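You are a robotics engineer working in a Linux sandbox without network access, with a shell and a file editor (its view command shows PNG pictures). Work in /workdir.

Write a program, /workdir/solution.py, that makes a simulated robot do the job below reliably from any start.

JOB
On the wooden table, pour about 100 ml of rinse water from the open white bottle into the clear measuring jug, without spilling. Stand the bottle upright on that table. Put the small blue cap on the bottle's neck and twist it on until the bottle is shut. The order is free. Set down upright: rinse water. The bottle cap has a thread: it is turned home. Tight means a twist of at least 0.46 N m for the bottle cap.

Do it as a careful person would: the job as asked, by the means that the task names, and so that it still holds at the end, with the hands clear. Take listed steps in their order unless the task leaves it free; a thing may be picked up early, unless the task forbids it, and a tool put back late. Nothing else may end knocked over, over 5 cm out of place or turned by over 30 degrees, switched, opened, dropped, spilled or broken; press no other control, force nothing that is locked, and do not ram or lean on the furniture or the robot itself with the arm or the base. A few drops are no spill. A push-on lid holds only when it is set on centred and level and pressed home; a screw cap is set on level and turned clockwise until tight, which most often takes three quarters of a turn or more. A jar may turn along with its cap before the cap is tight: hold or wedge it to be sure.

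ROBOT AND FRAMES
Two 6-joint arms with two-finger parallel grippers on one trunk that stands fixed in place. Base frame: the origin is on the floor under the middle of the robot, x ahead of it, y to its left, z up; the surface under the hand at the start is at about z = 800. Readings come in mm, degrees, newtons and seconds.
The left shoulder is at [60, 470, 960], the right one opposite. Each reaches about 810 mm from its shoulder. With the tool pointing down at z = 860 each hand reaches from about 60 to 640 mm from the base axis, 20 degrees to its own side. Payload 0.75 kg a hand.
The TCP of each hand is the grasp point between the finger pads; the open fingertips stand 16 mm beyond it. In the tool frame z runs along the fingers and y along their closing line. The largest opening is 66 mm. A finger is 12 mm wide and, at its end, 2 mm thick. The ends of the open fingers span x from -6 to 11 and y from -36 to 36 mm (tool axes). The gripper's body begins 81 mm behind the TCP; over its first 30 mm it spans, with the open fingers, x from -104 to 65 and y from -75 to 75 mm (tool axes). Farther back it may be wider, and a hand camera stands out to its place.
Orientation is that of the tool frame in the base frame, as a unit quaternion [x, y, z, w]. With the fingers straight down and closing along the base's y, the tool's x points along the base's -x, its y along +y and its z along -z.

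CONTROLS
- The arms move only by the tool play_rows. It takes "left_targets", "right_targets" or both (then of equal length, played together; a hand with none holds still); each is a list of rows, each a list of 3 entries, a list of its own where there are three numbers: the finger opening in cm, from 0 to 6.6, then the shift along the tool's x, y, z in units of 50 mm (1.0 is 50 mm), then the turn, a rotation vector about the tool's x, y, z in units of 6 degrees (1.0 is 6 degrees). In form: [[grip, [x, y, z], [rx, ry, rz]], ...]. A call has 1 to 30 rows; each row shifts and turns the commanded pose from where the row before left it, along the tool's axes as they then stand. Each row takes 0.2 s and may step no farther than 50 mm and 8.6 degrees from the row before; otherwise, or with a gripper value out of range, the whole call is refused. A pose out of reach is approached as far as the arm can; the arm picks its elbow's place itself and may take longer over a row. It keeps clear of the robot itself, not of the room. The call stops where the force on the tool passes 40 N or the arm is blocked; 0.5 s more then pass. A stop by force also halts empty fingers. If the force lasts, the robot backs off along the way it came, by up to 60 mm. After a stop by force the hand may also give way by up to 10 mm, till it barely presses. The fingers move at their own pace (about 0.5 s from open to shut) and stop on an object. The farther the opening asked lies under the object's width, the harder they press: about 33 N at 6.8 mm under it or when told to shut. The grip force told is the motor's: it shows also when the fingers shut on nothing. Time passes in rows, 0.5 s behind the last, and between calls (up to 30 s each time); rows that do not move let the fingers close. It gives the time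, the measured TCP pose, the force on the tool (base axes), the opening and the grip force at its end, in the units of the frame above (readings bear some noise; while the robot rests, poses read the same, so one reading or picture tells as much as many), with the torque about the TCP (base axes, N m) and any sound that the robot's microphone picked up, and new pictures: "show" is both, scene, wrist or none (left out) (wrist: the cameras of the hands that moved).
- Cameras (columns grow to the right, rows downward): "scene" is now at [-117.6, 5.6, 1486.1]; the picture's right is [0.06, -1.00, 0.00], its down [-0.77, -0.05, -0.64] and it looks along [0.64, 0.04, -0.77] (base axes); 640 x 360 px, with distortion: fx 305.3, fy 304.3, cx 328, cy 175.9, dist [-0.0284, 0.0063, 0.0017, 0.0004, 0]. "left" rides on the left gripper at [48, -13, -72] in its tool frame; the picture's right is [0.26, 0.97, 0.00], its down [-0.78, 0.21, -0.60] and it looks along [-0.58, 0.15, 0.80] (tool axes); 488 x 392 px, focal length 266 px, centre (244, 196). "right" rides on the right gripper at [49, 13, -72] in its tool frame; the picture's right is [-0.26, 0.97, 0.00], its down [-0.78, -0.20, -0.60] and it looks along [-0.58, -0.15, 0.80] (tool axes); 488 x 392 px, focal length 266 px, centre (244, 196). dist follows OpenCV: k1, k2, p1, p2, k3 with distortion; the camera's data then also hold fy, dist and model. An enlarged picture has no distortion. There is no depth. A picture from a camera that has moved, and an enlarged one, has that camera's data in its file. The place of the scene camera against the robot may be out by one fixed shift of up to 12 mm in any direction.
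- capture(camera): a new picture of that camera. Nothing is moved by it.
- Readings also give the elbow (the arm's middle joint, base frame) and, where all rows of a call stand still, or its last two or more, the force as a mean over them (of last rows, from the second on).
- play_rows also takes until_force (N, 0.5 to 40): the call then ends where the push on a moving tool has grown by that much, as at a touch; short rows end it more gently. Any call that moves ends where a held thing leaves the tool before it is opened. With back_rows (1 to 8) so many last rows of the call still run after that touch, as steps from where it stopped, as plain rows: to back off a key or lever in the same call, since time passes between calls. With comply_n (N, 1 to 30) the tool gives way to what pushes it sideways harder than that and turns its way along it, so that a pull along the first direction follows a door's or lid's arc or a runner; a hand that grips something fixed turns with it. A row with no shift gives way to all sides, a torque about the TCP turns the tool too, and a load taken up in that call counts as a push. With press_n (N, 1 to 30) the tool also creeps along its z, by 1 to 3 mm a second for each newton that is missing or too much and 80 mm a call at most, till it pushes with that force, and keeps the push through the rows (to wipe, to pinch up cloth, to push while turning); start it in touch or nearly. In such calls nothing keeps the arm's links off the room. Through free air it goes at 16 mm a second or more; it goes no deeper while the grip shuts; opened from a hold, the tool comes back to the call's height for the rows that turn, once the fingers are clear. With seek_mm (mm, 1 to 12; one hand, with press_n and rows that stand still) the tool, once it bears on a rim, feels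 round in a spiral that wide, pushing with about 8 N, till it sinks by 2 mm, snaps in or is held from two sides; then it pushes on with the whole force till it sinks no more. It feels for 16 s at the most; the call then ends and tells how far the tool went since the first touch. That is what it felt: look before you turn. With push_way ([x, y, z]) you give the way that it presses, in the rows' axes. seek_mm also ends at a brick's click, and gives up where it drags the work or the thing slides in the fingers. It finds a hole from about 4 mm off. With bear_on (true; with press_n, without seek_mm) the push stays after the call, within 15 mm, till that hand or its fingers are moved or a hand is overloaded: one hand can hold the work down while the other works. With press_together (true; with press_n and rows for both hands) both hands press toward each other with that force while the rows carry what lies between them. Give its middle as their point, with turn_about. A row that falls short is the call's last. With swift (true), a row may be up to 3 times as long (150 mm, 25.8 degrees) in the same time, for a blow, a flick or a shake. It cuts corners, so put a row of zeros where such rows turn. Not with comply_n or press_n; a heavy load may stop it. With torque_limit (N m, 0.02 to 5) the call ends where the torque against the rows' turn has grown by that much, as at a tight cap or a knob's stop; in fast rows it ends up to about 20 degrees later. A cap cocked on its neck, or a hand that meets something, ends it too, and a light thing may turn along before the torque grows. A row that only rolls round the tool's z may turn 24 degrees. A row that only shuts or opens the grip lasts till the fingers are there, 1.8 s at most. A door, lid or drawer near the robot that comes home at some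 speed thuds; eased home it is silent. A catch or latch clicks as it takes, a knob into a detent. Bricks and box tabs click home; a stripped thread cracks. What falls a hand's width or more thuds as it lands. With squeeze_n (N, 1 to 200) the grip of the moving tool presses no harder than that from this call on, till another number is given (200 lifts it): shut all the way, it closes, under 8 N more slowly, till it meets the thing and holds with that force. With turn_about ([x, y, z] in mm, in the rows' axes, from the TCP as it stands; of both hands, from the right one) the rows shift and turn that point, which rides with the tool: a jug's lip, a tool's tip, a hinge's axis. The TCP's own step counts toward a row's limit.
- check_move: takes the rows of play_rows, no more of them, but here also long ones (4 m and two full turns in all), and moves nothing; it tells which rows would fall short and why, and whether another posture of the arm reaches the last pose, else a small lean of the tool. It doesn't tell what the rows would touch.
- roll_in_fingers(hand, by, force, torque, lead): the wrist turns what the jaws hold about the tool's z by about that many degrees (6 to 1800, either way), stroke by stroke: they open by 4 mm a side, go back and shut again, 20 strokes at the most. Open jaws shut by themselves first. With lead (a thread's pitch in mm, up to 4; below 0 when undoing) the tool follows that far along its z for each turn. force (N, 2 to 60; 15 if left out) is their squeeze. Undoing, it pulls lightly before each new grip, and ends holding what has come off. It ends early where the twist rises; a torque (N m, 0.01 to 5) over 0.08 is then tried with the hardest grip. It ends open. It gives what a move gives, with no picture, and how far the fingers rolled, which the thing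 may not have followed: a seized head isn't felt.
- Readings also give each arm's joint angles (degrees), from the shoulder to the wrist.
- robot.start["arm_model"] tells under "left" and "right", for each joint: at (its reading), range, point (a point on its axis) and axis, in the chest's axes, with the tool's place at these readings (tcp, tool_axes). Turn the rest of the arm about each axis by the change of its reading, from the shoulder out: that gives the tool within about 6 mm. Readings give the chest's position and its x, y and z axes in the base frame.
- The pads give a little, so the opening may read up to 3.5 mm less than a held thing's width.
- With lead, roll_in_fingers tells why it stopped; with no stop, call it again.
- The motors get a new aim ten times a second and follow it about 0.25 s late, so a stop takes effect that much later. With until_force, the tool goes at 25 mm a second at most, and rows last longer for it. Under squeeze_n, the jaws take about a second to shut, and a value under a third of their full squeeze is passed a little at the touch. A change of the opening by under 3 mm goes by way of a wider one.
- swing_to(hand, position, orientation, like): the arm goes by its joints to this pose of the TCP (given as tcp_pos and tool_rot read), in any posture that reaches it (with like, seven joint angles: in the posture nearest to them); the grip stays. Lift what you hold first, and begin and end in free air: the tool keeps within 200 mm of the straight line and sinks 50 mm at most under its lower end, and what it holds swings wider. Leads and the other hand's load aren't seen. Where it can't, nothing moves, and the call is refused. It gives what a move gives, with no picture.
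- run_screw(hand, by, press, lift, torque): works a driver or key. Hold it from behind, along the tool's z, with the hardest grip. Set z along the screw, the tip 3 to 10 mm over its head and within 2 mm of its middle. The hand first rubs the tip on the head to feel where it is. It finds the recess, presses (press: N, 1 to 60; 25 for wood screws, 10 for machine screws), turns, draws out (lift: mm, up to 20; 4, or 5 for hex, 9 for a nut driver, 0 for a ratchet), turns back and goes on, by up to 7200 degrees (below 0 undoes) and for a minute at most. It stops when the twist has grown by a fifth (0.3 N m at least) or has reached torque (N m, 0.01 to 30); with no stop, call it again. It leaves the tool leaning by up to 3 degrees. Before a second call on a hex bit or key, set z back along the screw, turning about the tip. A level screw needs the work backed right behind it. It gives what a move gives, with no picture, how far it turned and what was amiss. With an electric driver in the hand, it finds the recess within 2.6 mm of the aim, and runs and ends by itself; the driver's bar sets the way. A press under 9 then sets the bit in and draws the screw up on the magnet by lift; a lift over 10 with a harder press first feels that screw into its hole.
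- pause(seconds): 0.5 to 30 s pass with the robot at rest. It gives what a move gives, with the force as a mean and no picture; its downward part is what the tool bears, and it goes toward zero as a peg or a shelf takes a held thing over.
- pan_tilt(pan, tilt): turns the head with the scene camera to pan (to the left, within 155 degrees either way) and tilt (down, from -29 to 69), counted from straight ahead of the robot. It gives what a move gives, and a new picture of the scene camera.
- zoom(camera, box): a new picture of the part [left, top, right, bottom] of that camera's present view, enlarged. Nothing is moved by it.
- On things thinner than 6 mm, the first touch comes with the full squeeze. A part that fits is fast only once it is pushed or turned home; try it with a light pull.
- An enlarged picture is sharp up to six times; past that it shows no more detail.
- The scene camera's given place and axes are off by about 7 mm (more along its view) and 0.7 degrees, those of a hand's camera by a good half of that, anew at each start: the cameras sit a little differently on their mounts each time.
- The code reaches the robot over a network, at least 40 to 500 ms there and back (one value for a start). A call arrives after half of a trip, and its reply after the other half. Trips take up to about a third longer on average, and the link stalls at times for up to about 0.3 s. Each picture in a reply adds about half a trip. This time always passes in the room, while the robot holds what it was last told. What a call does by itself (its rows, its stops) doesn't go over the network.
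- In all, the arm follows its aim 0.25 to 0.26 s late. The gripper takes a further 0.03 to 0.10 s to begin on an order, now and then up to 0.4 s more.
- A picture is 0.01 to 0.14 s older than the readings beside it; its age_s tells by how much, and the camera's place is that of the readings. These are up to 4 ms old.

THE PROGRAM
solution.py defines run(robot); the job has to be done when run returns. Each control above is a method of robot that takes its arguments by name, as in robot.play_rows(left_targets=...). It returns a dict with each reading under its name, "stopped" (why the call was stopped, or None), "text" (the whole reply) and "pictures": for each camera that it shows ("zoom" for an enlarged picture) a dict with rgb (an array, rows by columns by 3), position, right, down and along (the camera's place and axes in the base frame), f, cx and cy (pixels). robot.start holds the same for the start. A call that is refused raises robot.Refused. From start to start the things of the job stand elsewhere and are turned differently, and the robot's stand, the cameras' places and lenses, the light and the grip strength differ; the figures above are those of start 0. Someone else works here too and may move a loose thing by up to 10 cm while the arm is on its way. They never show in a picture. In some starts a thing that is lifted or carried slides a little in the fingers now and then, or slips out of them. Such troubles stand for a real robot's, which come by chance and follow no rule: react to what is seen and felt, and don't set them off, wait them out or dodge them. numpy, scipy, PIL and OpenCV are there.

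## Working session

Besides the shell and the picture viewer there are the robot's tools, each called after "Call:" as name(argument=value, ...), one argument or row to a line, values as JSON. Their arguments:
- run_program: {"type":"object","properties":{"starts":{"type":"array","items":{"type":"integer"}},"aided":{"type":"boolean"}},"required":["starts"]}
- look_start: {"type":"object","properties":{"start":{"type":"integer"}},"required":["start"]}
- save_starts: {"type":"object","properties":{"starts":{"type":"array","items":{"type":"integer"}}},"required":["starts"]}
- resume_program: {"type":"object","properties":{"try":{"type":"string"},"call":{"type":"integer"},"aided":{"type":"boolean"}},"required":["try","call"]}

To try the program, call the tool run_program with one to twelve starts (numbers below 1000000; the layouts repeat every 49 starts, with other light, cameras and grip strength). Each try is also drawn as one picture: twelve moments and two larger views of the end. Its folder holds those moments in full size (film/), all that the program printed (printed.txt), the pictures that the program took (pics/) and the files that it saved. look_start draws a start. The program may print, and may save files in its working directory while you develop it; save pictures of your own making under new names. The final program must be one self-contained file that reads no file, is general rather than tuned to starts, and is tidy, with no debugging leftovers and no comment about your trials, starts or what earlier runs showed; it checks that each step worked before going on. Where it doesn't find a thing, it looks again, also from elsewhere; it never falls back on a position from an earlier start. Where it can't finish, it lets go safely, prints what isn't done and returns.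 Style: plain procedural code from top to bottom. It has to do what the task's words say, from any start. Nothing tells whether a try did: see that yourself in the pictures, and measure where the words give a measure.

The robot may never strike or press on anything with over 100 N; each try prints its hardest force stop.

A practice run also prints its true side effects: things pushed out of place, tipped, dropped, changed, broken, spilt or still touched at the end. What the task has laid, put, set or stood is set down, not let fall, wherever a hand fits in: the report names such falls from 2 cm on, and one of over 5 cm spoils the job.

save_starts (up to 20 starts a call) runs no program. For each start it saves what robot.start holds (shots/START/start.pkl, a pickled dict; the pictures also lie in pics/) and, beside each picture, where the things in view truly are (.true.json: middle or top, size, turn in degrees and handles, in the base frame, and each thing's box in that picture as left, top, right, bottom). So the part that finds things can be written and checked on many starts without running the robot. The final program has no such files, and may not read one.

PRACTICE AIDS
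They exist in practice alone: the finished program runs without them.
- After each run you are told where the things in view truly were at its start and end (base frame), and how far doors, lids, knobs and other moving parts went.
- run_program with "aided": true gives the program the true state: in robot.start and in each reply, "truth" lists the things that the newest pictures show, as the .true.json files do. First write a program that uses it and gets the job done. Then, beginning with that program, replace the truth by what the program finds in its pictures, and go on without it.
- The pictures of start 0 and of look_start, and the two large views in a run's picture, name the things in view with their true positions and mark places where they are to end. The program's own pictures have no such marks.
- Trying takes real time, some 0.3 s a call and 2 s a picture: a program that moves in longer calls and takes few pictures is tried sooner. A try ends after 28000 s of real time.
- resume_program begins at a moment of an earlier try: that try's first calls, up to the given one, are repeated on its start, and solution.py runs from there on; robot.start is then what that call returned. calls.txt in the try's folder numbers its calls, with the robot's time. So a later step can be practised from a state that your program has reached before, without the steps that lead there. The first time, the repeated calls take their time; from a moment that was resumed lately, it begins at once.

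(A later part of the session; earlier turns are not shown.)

```bash
cd /workdir; ls dev; wc -l dev/p*_*.py
```

```text
brief.sh
build.sh
caps.pkl
caps_close.pkl
caps_diffn.pkl
caps_old.pkl
chk.py
e1.py
e10.py
e11.py
e12.py
e13.py
e14.py
e15.py
e16.py
e17.py
e2.py
e20.py
e21.py
e22.py
e23.py
e24.py
e25.py
e26.py
e27.py
e28.py
e29.py
e3.py
e4.py
e5.py
e6.py
e7.py
e8.py
e9.py
ex.sh
fit.py
hist.py
lay.py
lib0.py
lib1.py
m.png
m0.png
m1.png
mock.py
mont.py
moved.py
notips.pkl
old
ortho.py
p1_core.py
p2_view.py
p3_shapes.py
p4_room.py
p5_calib.py
p6_find.py
p7_plan.py
p8_pour.py
p9_cap.py
prof.py
reg.py
strip.py
t1.py
t10.py
t11.py
t12.py
t13.py
t14.py
t15.py
t16.py
t17.py
t18.py
t19.py
t2.py
t20.py
t21.py
t22.py
t23.py
t24.py
t25.py
t3.py
t30.py
t31.py
t32.py
t33.py
t34.py
t35.py
t4.py
t40.py
t41.py
t42.py
t43.py
t44.py
t45.py
t46.py
t47.py
t48.py
t49.py
t5.py
t50.py
t51.py
t52.py
t53.py
t54.py
t55.py
t56.py
t57.py
t6.py
t60.py
t61.py
t62.py
t63.py
t64.py
t65.py
t66.py
t67.py
t7.py
t8.py
t9.py
tx.py
v.py
vis.py
wet.pkl
x_cap.py
x_common.py
x_log.py
  285 dev/p1_core.py
  173 dev/p2_view.py
  135 dev/p3_shapes.py
  136 dev/p4_room.py
  171 dev/p5_calib.py
  108 dev/p6_find.py
  172 dev/p7_plan.py
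  306 dev/p8_pour.py
  324 dev/p9_cap.py
 1810 total
```

```bash
cd /workdir/dev; cat p1_*.py
```

```text
"""Pour about 100 ml from the bottle into the jug, stand the bottle up and screw its cap on.

Lengths are in mm and angles in degrees, in the robot's base frame unless said otherwise.
"""
from functools import partial
from types import SimpleNamespace

import cv2
import numpy as np
from scipy.optimize import least_squares
from scipy.spatial import cKDTree
from scipy.spatial.transform import Rotation

X, Y, Z = np.eye(3)
HANDS = ("left", "right")
TABLE = 800.0


class GiveUp(Exception):
    """A step has failed for good."""


class Dropped(Exception):
    """What a hand held has slipped out of it."""


# ---------------------------------------------------------------- arm geometry

SIDE = {"left": -1.0, "right": 1.0}
SHOULDER = {"left": np.array([60.0, 470, 960]), "right": np.array([60.0, -470, 960])}
UPPER_ARM = np.array([60.0, 0, 300])
FOREARM, WRIST_TO_TCP = 300.0, 199.7
JOINT_RANGE = np.array([[-175, 175], [-104, 70], [2, 178], [-175, 175], [-105, 126], [-175, 175]])


def unit(v):
    return v / np.linalg.norm(v, axis=-1, keepdims=True)


def turn(vector):
    """Rotation matrix of a rotation vector."""
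    return cv2.Rodrigues(np.radians(np.asarray(vector, float)))[0]


def turn_of(matrix):
    """Rotation vector of a rotation matrix."""
    return np.degrees(Rotation.from_matrix(matrix).as_rotvec())


def heading(vector):
    return np.degrees(np.arctan2(vector[1], vector[0]))


def toward(yaw):
    return turn(Z * yaw)[:, 0]


def from_side(yaw, pitch=0.0):
    """Tool pointing along a heading, its camera on top, and pitched down."""
    return turn(Z * yaw) @ turn(Y * (90 + pitch)) @ turn(Z * 180)


def from_above(yaw):
    return turn(Z * yaw) @ turn(Y * 180)


def chain(hand, q):
    """TCP, tool axes, elbow and wrist at the six joint angles q."""
    side = SIDE[hand]
    axes = turn(Z * side * q[0]) @ turn(Y * q[1])
    elbow = SHOULDER[hand] + axes @ UPPER_ARM
    axes = axes @ turn(Y * q[2])
    wrist = elbow + axes[:, 2] * FOREARM
    axes = axes @ turn(Z * side * q[3]) @ turn(Y * q[4]) @ turn(Z * side * q[5])
    return wrist + axes[:, 2] * WRIST_TO_TCP, axes, elbow, wrist


def forward(hand, q):
    return chain(hand, q)[:2]


def posture(hand, tcp, axes):
    """The joint angles, elbow up and wrist unflipped, that give a tool pose; None if it is out of reach."""
    side, upper = SIDE[hand], np.linalg.norm(UPPER_ARM)
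    wrist = tcp - axes[:, 2] * WRIST_TO_TCP - SHOULDER[hand]
    reach = np.linalg.norm(wrist)
    if not 50 < reach < upper + FOREARM - 1:
        return None
    rise = np.arcsin(wrist[2] / reach)
    upper_rise = rise + np.arccos((upper ** 2 + reach ** 2 - FOREARM ** 2) / (2 * upper * reach))
    fore_rise = rise - np.arccos((FOREARM ** 2 + reach ** 2 - upper ** 2) / (2 * FOREARM * reach))
    lift = 90 - np.degrees(upper_rise + np.arctan2(UPPER_ARM[0], UPPER_ARM[2]))
    bend = 90 - np.degrees(fore_rise) - lift
    rest = (turn(Z * heading(wrist)) @ turn(Y * (lift + bend))).T @ axes
    return np.array([side * heading(wrist), lift, bend, side * heading(rest[:, 2]),
                     np.degrees(np.arccos(np.clip(rest[2, 2], -1, 1))), side * heading(rest[2] * [-1, 1, 1])])


def jacobian(hand, q, point):
    """Shift (mm) and turn (degrees) of a point of the tool per degree of each joint."""
    tcp, axes = forward(hand, q)
    columns = []
    for step in np.eye(6) * 0.01:
        tcp1, axes1 = forward(hand, q + step)
        columns.append(np.r_[tcp1 - tcp + (axes1 - axes) @ point, turn_of(axes1 @ axes.T)] / 0.01)
    return np.array(columns).T


def eased(steps):
    """Fractions from 0 to 1 that start and end softly, none of them over 1 / steps apart."""
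    count = int(np.ceil(steps)) + (2 if steps > 2 else 0)
    speed = np.minimum(1.0, 0.5 * np.minimum(np.arange(count) + 1, count - np.arange(count)))
    return np.cumsum(speed) / speed.sum()


def line_path(hand, q, poses, mm=25.0, degrees=6.0):
    """Joint angles along straight moves from q through tool poses; None if the arm cannot follow them."""
    path = [q]
    for tcp, axes in poses:
        if path[-1] is None:
            return None
        tcp0, axes0 = forward(hand, path[-1])
        spin = turn_of(axes0.T @ axes)
        for t in eased(max(np.linalg.norm(tcp - tcp0) / mm, np.linalg.norm(spin) / degrees, 1)):
            q = posture(hand, tcp0 + (tcp - tcp0) * t, axes0 @ turn(spin * t))
            if q is None or np.abs(q - path[-1]).max() > 30 + degrees:
                return None
            path.append(q)
    return path


def joint_path(hand, q0, q1, mm=35.0, degrees=7.0):
    """Joint angles along a move that is straight in joint space."""
    poses = [forward(hand, q0 + (q1 - q0) * t) for t in np.linspace(0, 1, 13)]
    steps = max(max(np.linalg.norm(b[0] - a[0]) / mm, np.linalg.norm(turn_of(a[1].T @ b[1])) / degrees)
                for a, b in zip(poses, poses[1:])) * 12
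    return [q0] + [q0 + (q1 - q0) * t for t in eased(max(steps, np.abs(q1 - q0).max() / 10, 1))]


# ---------------------------------------------------------------- moving the arms

# A joint stays put while its aim lies within this many degrees of the point of balance.
STICKING = np.array([0.10, 1.0, 0.28, 0.12, 0.2, 0.2])
MOST_SAG = np.array([1.0, 3.5, 2.0, 2.5, 2.5, 3.0])


def read_joints(reply, hand):
    return np.delete(np.array(reply[hand + "_joint angles"], float), 2)


def read_pose(reply, hand):
    return np.array(reply[hand + "_tcp_pos"], float), Rotation.from_quat(reply[hand + "_tool_rot"]).as_matrix()


def new_arm(reply, hand):
    """What is kept of an arm: its calibration, its aim, where its joints sit in their friction and what it holds.

    `mouth` is that of a held bottle and `cap` the open side of a held cap, both in the tool frame;
    `table` is the table's height as this arm measures it.
    """
    tcp, axes = read_pose(reply, hand)
    camera = reply["pictures"][hand]
    eye_axes = np.array([camera["right"], camera["down"], camera["along"]]).T
    return SimpleNamespace(offsets=np.zeros(6), eye=axes.T @ (camera["position"] - tcp),
                           eye_axes=turn(turn_of(axes.T @ eye_axes)), aim=(tcp, axes),
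                           sag=np.zeros(6), slack=np.zeros(6), grip=6.6, mouth=None, cap=None, table=TABLE)


def joints(job, hand):
    """True joint angles."""
    return read_joints(job.now, hand) + job.arms[hand].offsets


def true_pose(hand, read_q, read_tcp, offsets):
    """True tool pose; the TCP's reading is finer than those of the joints."""
    tcp, axes = forward(hand, read_q + offsets)
    return tcp + read_tcp - forward(hand, read_q)[0], axes


def tool_pose(job, hand):
    return true_pose(hand, read_joints(job.now, hand), read_pose(job.now, hand)[0], job.arms[hand].offsets)


def opening(job, hand):
    return job.now[hand + "_opening"]


def check_holds(job):
    for hand, arm in job.arms.items():
        if (arm.mouth is not None or arm.cap is not None) and opening(job, hand) < 24:
            arm.mouth = arm.cap = None
            raise Dropped


def wait(job, seconds):
    job.now = job.robot.pause(seconds=seconds)
    check_holds(job)


def play(job, hand, aims, rest=1, **options):
    """Lead the arm's aim through joint angles. Returns why the robot stopped early, or None."""
    arm = job.arms[hand]
    rows = []
    for q in aims:
        tcp, axes = forward(hand, q)
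        spin = turn_of(arm.aim[1].T @ axes)
        shift = tcp - arm.aim[0]
        parts = int(max(np.linalg.norm(shift) / 48, np.linalg.norm(spin) / 8.4)) + 1
        for part in range(parts):
            step = (arm.aim[1] @ turn(spin * part / parts)).T @ shift / parts
            rows.append([arm.grip, (step / 50).tolist(), (spin / parts / 6).tolist()])
        arm.aim = (tcp, axes)
    rows += [[arm.grip, [0, 0, 0], [0, 0, 0]]] * rest
    for first in range(0, len(rows), 30):
        job.now = job.robot.play_rows(**{hand + "_targets": rows[first:first + 30]}, **options)
        if job.now["stopped"]:
            log('STOPPED', hand, job.now["stopped"][:90], job.now["clock"], job.now[hand + '_contact_force'], read_joints(job.now, hand))
            arm.aim, arm.slack = read_pose(job.now, hand), np.zeros(6)
        check_holds(job)
        if job.now["stopped"]:
            return job.now["stopped"]
    return None


def follow(job, hand, path, slack=None, free=True, **options):
    """Move along true joint angles, leading each joint by its sag and friction.

    `slack` sets the friction lead outright; a move that is not `free` may end in contact.
    """
    arm = job.arms[hand]
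    aims = []
    for before, q in zip(path, path[1:]):
        arm.slack = np.clip(arm.slack + 8 * (q - before) / STICKING, -1, 1) if slack is None else slack
        aims.append(q - arm.offsets + arm.sag + arm.slack * STICKING)
    stopped = play(job, hand, aims, **options)
    if free and not stopped:
        lag = aims[-1] - read_joints(job.now, hand) - arm.slack * STICKING
        arm.sag = np.clip(lag, -MOST_SAG, MOST_SAG)
    return stopped


def pose_error(job, hand, goal, axes, point):
    tcp, now_axes = tool_pose(job, hand)
    return np.r_[goal - tcp - now_axes @ point, turn_of(axes @ now_axes.T)]


def nudge(job, hand, error, point, fine=False, **options):
    """One small move against a pose error. A fine one leaves the elbow, which is erratic, at rest."""
    q = joints(job, hand)
    weights = np.array([1, 1, 1] + [0.7 if fine else 3.0] * 3)
    matrix = jacobian(hand, q, point) * weights[:, None]
    damping = np.diag([0.3, 0.3, 100.0 if fine else 0.5, 0.3, 0.3, 0.3])
    step = np.linalg.lstsq(np.vstack([matrix, damping]), np.r_[error * weights, np.zeros(6)], rcond=None)[0]
    step[np.linalg.norm(matrix, axis=0) * np.abs(step) < 0.2] = 0
    return follow(job, hand, [q, q + step], slack=np.sign(step), **options)


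def settle(job, hand, goal, axes, within=1.5, point=np.zeros(3), tries=8):
    """Creep until a point of the tool is at the goal, or until the arm is stopped."""
    for _ in range(tries):
        error = pose_error(job, hand, goal, axes, point)
        gap, angle = np.linalg.norm(error[:3]), np.linalg.norm(error[3:])
        if gap < within and angle < 1.2:
            break
        if nudge(job, hand, error, point, fine=gap < 3 and angle < 1.0 and axes[2, 2] < -0.9):
            break
    log('  settled', hand, _, pose_error(job, hand, goal, axes, point).round(1), job.arms[hand].sag.round(2))


def roll(job, hand, degrees, pace=8.0):
    """Roll the tool about its axis, clockwise as seen from behind, leaving the other joints' aims as they are."""
    aim = posture(hand, *job.arms[hand].aim)
    steps = eased(max(abs(degrees) / pace, 1))
    play(job, hand, [aim + np.r_[np.zeros(5), SIDE[hand] * degrees * step] for step in steps], rest=2)


def set_grip(job, hand, width, squeeze=200):
    job.arms[hand].grip = width / 10
    play(job, hand, [], rest=4, squeeze_n=squeeze)


def relax(job, hand):
    """Bring the aim back to where the arm is, so that it no longer presses on anything."""
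    q = joints(job, hand)
    follow(job, hand, [q, q], slack=np.zeros(6), free=False)
```

```bash
cd /workdir/dev; cat p9_*.py
```

```text
# ---------------------------------------------------------------- capping

# How far below the rim the cap's open side is at least once the cap is seated.
SEATED = 6.0
# Twists in N m: the one to stop at, and the least that counts as tight with the friction of the wrist in it.
FIRM_TWIST, LEAST_TWIST = 0.78, 0.6
# A cap that gets tight within a smaller turn is cocked.
LEAST_TURN = 170.0


def cap_in_fingers(job, hand):
    """Note where the cap sits in the hand. Returns its pose (open side and lean), None if unclear, and the view."""
    arm = job.arms[hand]
    tcp, axes = tool_pose(job, hand)
    guess = tcp + axes @ arm.cap
    view = look_at(job, hand, guess, 36)
    lean = np.degrees([axes[1, 2], -axes[0, 2]])
    starts = [np.r_[guess + axes[:, 2] * slide, lean + axes[:2, 1] * pivot] for slide in (0, 7) for pivot in (0, -7, 7)]
    pose, share = best_fit(view, held_cap_edges, starts, [5, 5, 5, 8, 8], (5, 2, 0.7, 0.5))
    log('  cap in hand', round(share, 2), (axes.T @ (pose[:3] - tcp)).round(1), 'lean', pose[3:].round(1), 'pivot', (axes[:2, :2].T @ (pose[3:] - lean)).round(1), opening(job, hand), job.now['clock'])
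    keep('cap', hand, view, pose, share)
    if share < 0.35:
        wait(job, 0.5)
        return None, view
    arm.cap = axes.T @ (pose[:3] - tcp)
    return pose, view


def close_on_cap(job, grip):
    """Come down on the cap, watching it, and grip it. False if things have moved, or if it was missed."""
    hand, planned = grip.hand, job.places["cap"]
    over, (near, axes), (at, _) = top_approach(hand, planned, grip.yaw, grip.lean)
    travel(job, hand, posture(hand, *over))
    if any(has_moved(job, thing) for thing in ("cap", "jug", "bottle")):
        return False
    cap = np.r_[planned[:2], job.arms[hand].table]
    for goal, within in ((near, 2.5), (at + Z * 12, 1.2)):
        glide(job, hand, [(goal + cap - planned, axes)], mm=20)
        settle(job, hand, goal + cap - planned, axes, within, tries=5)
        cap = sight(job, hand, "cap", cap, 2.0)
        if cap is None:
            rise_clear(job, hand)
            return False
    settle(job, hand, at + cap - planned, axes, 1.2)
    set_grip(job, hand, 0)
    log('cap gripped', opening(job, hand), job.now['clock'])
    if not 34 < opening(job, hand) < 39:
        rise_clear(job, hand)
        return False
    arm, (tcp, axes) = job.arms[hand], tool_pose(job, hand)
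    arm.cap, arm.table, job.places["cap"], job.cap_grip = axes.T @ (cap - tcp), cap[2], np.r_[cap[:2], TABLE], grip
    return True


def lift_off(job, hand):
    """Lift the held cap off the neck. False, with the hand down again, if the thread has caught it.

    The bottle then comes up with the cap, and spreads or lifts the fingers that hold its shoulder.
    """
    arm, holder, (tcp, axes) = job.arms[hand], other(hand), tool_pose(job, hand)
    width, height = opening(job, holder), tool_pose(job, holder)[0][2]
    for level in np.arange(tcp[2] + 5, arm.table + BOTTLE_HEIGHT + arm.cap[2] + 18, 5):
        stopped = glide(job, hand, [(np.r_[tcp[:2], level], axes)], mm=5, free=False)
        log('  lift', round(level - tcp[2]), round(tool_pose(job, hand)[0][2] - tcp[2], 1), round(opening(job, holder) - width, 1), round(tool_pose(job, holder)[0][2] - height, 1), job.now[hand + '_contact_force'], job.now[holder + '_contact_force'])
        if stopped or opening(job, holder) > width + 2 or tool_pose(job, holder)[0][2] > height + 3:
            glide(job, hand, [(tcp - Z * 4, axes)], mm=5, free=False)
            return False
    return True


def lay_cap(job, hand):
    """Bring the cap down to its place on the table and let go, or leave it on the neck if it is caught there."""
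    arm, (tcp, axes) = job.arms[hand], tool_pose(job, hand)
    if distance(tcp, job.places["bottle"]) < 30:
        if not lift_off(job, hand):
            return release(job, hand)
        glide(job, hand, [(np.r_[tcp[:2], TABLE + OVER_NECK], axes)], mm=10, free=False)
    if tcp[2] > TABLE + 120:
        over, (near, axes), _ = top_approach(hand, job.places["cap"], job.cap_grip.yaw, job.cap_grip.lean)
        travel(job, hand, posture(hand, *over))
        glide(job, hand, [(near, axes)], mm=20)
    tcp = np.r_[job.places["cap"][:2], arm.table] - axes @ arm.cap
    glide(job, hand, [(tcp + Z * 12, axes)], mm=15)
    settle(job, hand, tcp + Z * 8, axes, 2.5, tries=3)
    glide(job, hand, [(tcp - Z * 4, axes)], mm=4, free=False)
    rise_clear(job, hand)


def fetch_cap(job):
    """Find all three things, and bring the cap nearer if no hand can grip it from straight above."""
    for _ in range(8):
        find(job, "bottle", "jug", "cap")
        start = job.places["cap"]
        if easiest(grip for hand in HANDS for grip in cap_grips(job, hand, {"cap": start})).ease > 0.15:
            return
        grip = easiest(grip for hand in HANDS for lean in (15, 28) for grip in cap_grips(job, hand, job.places, lean))
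        if grip.ease <= 0:
            break
        hand, axes = grip.hand, top_approach(grip.hand, start, grip.yaw, grip.lean)[0][1]
        ways = ([(start + Z * 45, axes), (place + Z * 45, axes)] for place in free_places(job, "cap", start)
                if easiest(cap_grips(job, hand, {**job.places, "cap": place})).ease > 0.8)
        way = next((way for way in ways if ease(job, hand, way, posts_but(job.places, "cap")) > 0), None)
        log('fetch', grip, way and way[1][0])
        if way is None:
            break
        if close_on_cap(job, grip):
            glide(job, hand, way, mm=15)
            job.places["cap"] = np.r_[way[1][0][:2], TABLE]
            cap_in_fingers(job, hand)
            lay_cap(job, hand)
    raise GiveUp("the cap is out of reach")


def cap_over_neck(job, hand, mouth):
    """The bottle's mouth, from the same picture as the held cap's place; None if either is not found."""
    cap, view = cap_in_fingers(job, hand)
    if cap is None:
        return None
    hiding = [cap[:3] + CAP @ leaning(cap[3:]).T]
    pose, share = fit_outline(view, partial(ring_edges, hidden_by=hiding), np.r_[mouth, 0, 0], [10, 10, 2, 0.3, 0.3],
                              (14, 6, 2, 0.7, 0.5))
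    log('  neck', round(share, 2), pose[:3].round(1), 'cap-neck', (cap[:3] - pose[:3]).round(1))
    return pose[:3] if share > 0.4 else None


def grip_anew(job, hand):
    """Let the cap settle on the neck, take a full and level grip of it, and bear down on it again."""
    arm, (tcp, axes) = job.arms[hand], tool_pose(job, hand)
    cap, level, arm.cap = tcp + axes @ arm.cap, from_above(heading(-axes[:, 0])), Z * CAP_GRIP
    set_grip(job, hand, 50)
    settle(job, hand, cap, level, 1.2, arm.cap)
    set_grip(job, hand, 0)
    nudge(job, hand, pose_error(job, hand, cap - Z * 5, level, arm.cap), arm.cap, free=False)
    log('deeper', cap_in_fingers(job, hand)[0])


def seat_cap(job, hand):
    """Hook the held cap over the neck at a slant, level it and push it down. Returns whether it is seated."""
    arm = job.arms[hand]
    mouth = np.r_[job.places["bottle"][:2], arm.table + BOTTLE_HEIGHT]
    level = from_above(heading(-tool_pose(job, hand)[1][:, 0]))
    slanted, aside = level @ turn(Y * -8), level[:, 0] * 1.5
    for _ in range(4):
        glide(job, hand, [(mouth + aside + Z * 18 - slanted @ arm.cap, slanted)], mm=10)
        for height, within in ((15, 2.5), (5, 1.0), (5, 1.0)):
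            settle(job, hand, mouth + aside + Z * height, slanted, within, arm.cap)
            mouth = cap_over_neck(job, hand, mouth)
            if mouth is None:
                return False
        for shift, axes in ((aside - Z * 4, slanted), (-aside - Z * 5, slanted), (-aside / 2 - Z * 8, level),
                            (-Z * 13, level)):
            nudge(job, hand, pose_error(job, hand, mouth + shift, axes, arm.cap), arm.cap, axes is slanted, free=False)
        cap, _ = cap_in_fingers(job, hand)
        log('seated?', None if cap is None else ((cap[:3] - mouth).round(1), cap[3:].round(1)), job.now['clock'])
        seated = cap is not None and mouth[2] - cap[2] > SEATED and np.linalg.norm(cap[3:]) < 8
        if seated and (arm.cap[2] > CAP_GRIP + 2 or np.linalg.norm(cap[3:]) > 3):
            grip_anew(job, hand)
        if seated or not lift_off(job, hand):
            return True
    return False


def twist_of(job, hand):
    """The twist with which the hand turns the cap clockwise, in N m."""
    return -float(job.now[hand + "_ft_torque"] @ read_pose(job.now, hand)[1][:, 2])


def twist_tight(job, hand):
    """Turn the seated cap clockwise, taking new grips as needed. Returns the twist reached and the angle turned."""
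    turned, twists = 0.0, [0.0]
    while turned < 900 and max(twists) < FIRM_TWIST:
        if SIDE[hand] * read_joints(job.now, hand)[5] > 155:
            set_grip(job, hand, 50)
            roll(job, hand, -240)
            set_grip(job, hand, 0)
        step = 5.0 if twists[-1] > 0.25 else 12.0
        roll(job, hand, step)
        turned += step
        twists.append(twist_of(job, hand))
        log('  twist', turned, round(twists[-1], 2), job.now[other(hand) + '_ft_torque'], opening(job, hand), opening(job, other(hand)), (tool_pose(job, hand)[0]).round(1), round(tool_pose(job, other(hand))[0][2], 1))
        if len(twists) > 8 and min(twists[-8:]) > 0.3 and max(twists[-4:]) < max(twists[-8:-4]) + 0.02:
            break
    return max(twists), turned


def hold_bottle(job, hand, yaw):
    """Take a light hold of the standing bottle's shoulder, bearing down so that the fingers do not ride up it."""
    if not reach_round_bottle(job, hand, yaw, SHOULDER_GRIP):
        return False
    tcp, axes = tool_pose(job, hand)
    set_grip(job, hand, 0, squeeze=8)
    log('holding', hand, opening(job, hand), job.now[hand + '_grasp_force'], round(tool_pose(job, hand)[0][2] - tcp[2], 1))
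    glide(job, hand, [(tcp - Z * 18, axes)], mm=5, free=False)
    log('holding', hand, opening(job, hand), job.now[hand + '_grasp_force'], round(tool_pose(job, hand)[0][2] - tcp[2], 1), job.now['clock'])
    if not 40 < opening(job, hand) < WIDE_OPEN - 1.5:
        release(job, hand)
        return False
    return True


def release(job, hand):
    """Stop pressing, open the hand and lift it clear."""
    relax(job, hand)
    rise_clear(job, hand)


def screw_on(job, grip):
    """Pick the cap up, seat it and twist it on. Returns the twist reached, or None with the cap back on the table."""
    hand, arm = grip.hand, job.arms[grip.hand]
    if not close_on_cap(job, grip):
        return None
    over, near, _ = top_approach(hand, job.places["cap"], grip.yaw, 0)
    glide(job, hand, [(near[0] - Z * 20, near[1])], mm=8)
    if cap_in_fingers(job, hand)[0] is not None and arm.cap[2] < CAP_GRIP + 4:
        glide(job, hand, [near, over], mm=20)
        above = posture(hand, job.places["bottle"] + Z * OVER_NECK, from_above(0))
        travel(job, hand, np.r_[above[:5], arm.offsets[5] - 160 * SIDE[hand]])
        for _ in range(3):
            if cap_in_fingers(job, hand)[0] is None or not seat_cap(job, hand):
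                break
            checkpoint(job, 'seated')
            set_grip(job, other(hand), 0)
            twist, turned = twist_tight(job, hand)
            log('twisted', twist, turned)
            if turned > LEAST_TURN:
                release(job, hand)
                return twist
            roll(job, hand, -turned)
            if not lift_off(job, hand):
                break
    lay_cap(job, hand)
    return None


def cap_is_on(job):
    """Whether a camera shows the cap level and low on the neck of the standing bottle."""
    def shows_cap(camera):
        if not confirm(job, camera, "bottle", job.places["bottle"]):
            return False
        guess = job.places["bottle"] + Z * (BOTTLE_HEIGHT - 11)
        view = look_at(job, camera, guess, 40)
        pose, share = fit_outline(view, cap_edges, [*guess, 0, 0], [1, 1, 4, 2, 2], (5, 3))
        log('final', round(share, 2), (pose[:3] - guess).round(1), pose[3:].round(1))
        keep('final', view, pose)
        return share > 0.5 and abs(pose[2] - guess[2]) < 5

    find(job, "bottle")
    return shows_cap("scene") or look_around(job, job.places["bottle"] + Z * BOTTLE_HEIGHT, shows_cap)


def shut_bottle(job):
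    """Hold the bottle with one hand, and with the other put the cap on and twist it tight."""
    for _ in range(16):
        fetch_cap(job)
        if improve_place(job, lambda place: plan_capping(job, place).ease):
            continue
        plan = plan_capping(job, job.places["bottle"])
        holder = other(plan.grip.hand)
        log('cap plan', plan, job.now['clock'])
        if hold_bottle(job, holder, plan.hold.yaw):
            twist = screw_on(job, plan.grip)
            park(job, [plan.grip.hand])
            release(job, holder)
            if twist is not None:
                if twist < LEAST_TWIST or not cap_is_on(job):
                    raise GiveUp("the cap could not be twisted tight")
                return
    raise GiveUp("the cap could not be put on the neck")


# ---------------------------------------------------------------- the job

def new_job(robot):
    start = robot.start
    return SimpleNamespace(robot=robot, now=start, scene_error=np.zeros(6), places={}, shots=[],
                           arms={hand: new_arm(start, hand) for hand in HANDS},
                           lenses={name: make_view(picture, None, None) for name, picture in start["pictures"].items()})


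def let_go(job):
    """Put down what the hands hold, and draw them back."""
    for hand in HANDS:
        if job.arms[hand].cap is not None:
            lay_cap(job, hand)
        elif job.arms[hand].mouth is not None:
            set_down(job, hand)
    for hand in sorted(HANDS, key=lambda hand: -tool_pose(job, hand)[0][2]):
        if job.arms[hand].grip == 0 or tool_pose(job, hand)[0][2] < TABLE + OVER_NECK:
            release(job, hand)
        park(job, [hand])


def persist(job, step):
    """Do a step, and begin it anew whenever something has slipped out of a hand."""
    for _ in range(12):
        try:
            return step(job)
        except Dropped:
            log('DROPPED', job.now['clock'])
            let_go(job)
    raise GiveUp("things kept slipping out of the hand")


def run(robot):
    job = new_job(robot)
    not_done = "the water is not poured and the bottle is not shut"
    try:
        park(job)
        calibrate(job)
        checkpoint(job, 'calibrated')
        persist(job, fetch_cap)
        persist(job, pour_water)
        checkpoint(job, 'poured')
        not_done = "the bottle is not shut"
        persist(job, shut_bottle)
        print(f"Done: about {job.shots[-1].ml:.0f} ml are poured, the bottle stands upright and its cap is tight.")
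    except (GiveUp, robot.Refused) as reason:
        print(f"Not done: {not_done}, because {reason}.")
        try:
            persist(job, let_go)
        except (GiveUp, robot.Refused) as reason:
            print(f"The hands could not be cleared, because {reason}.")
```

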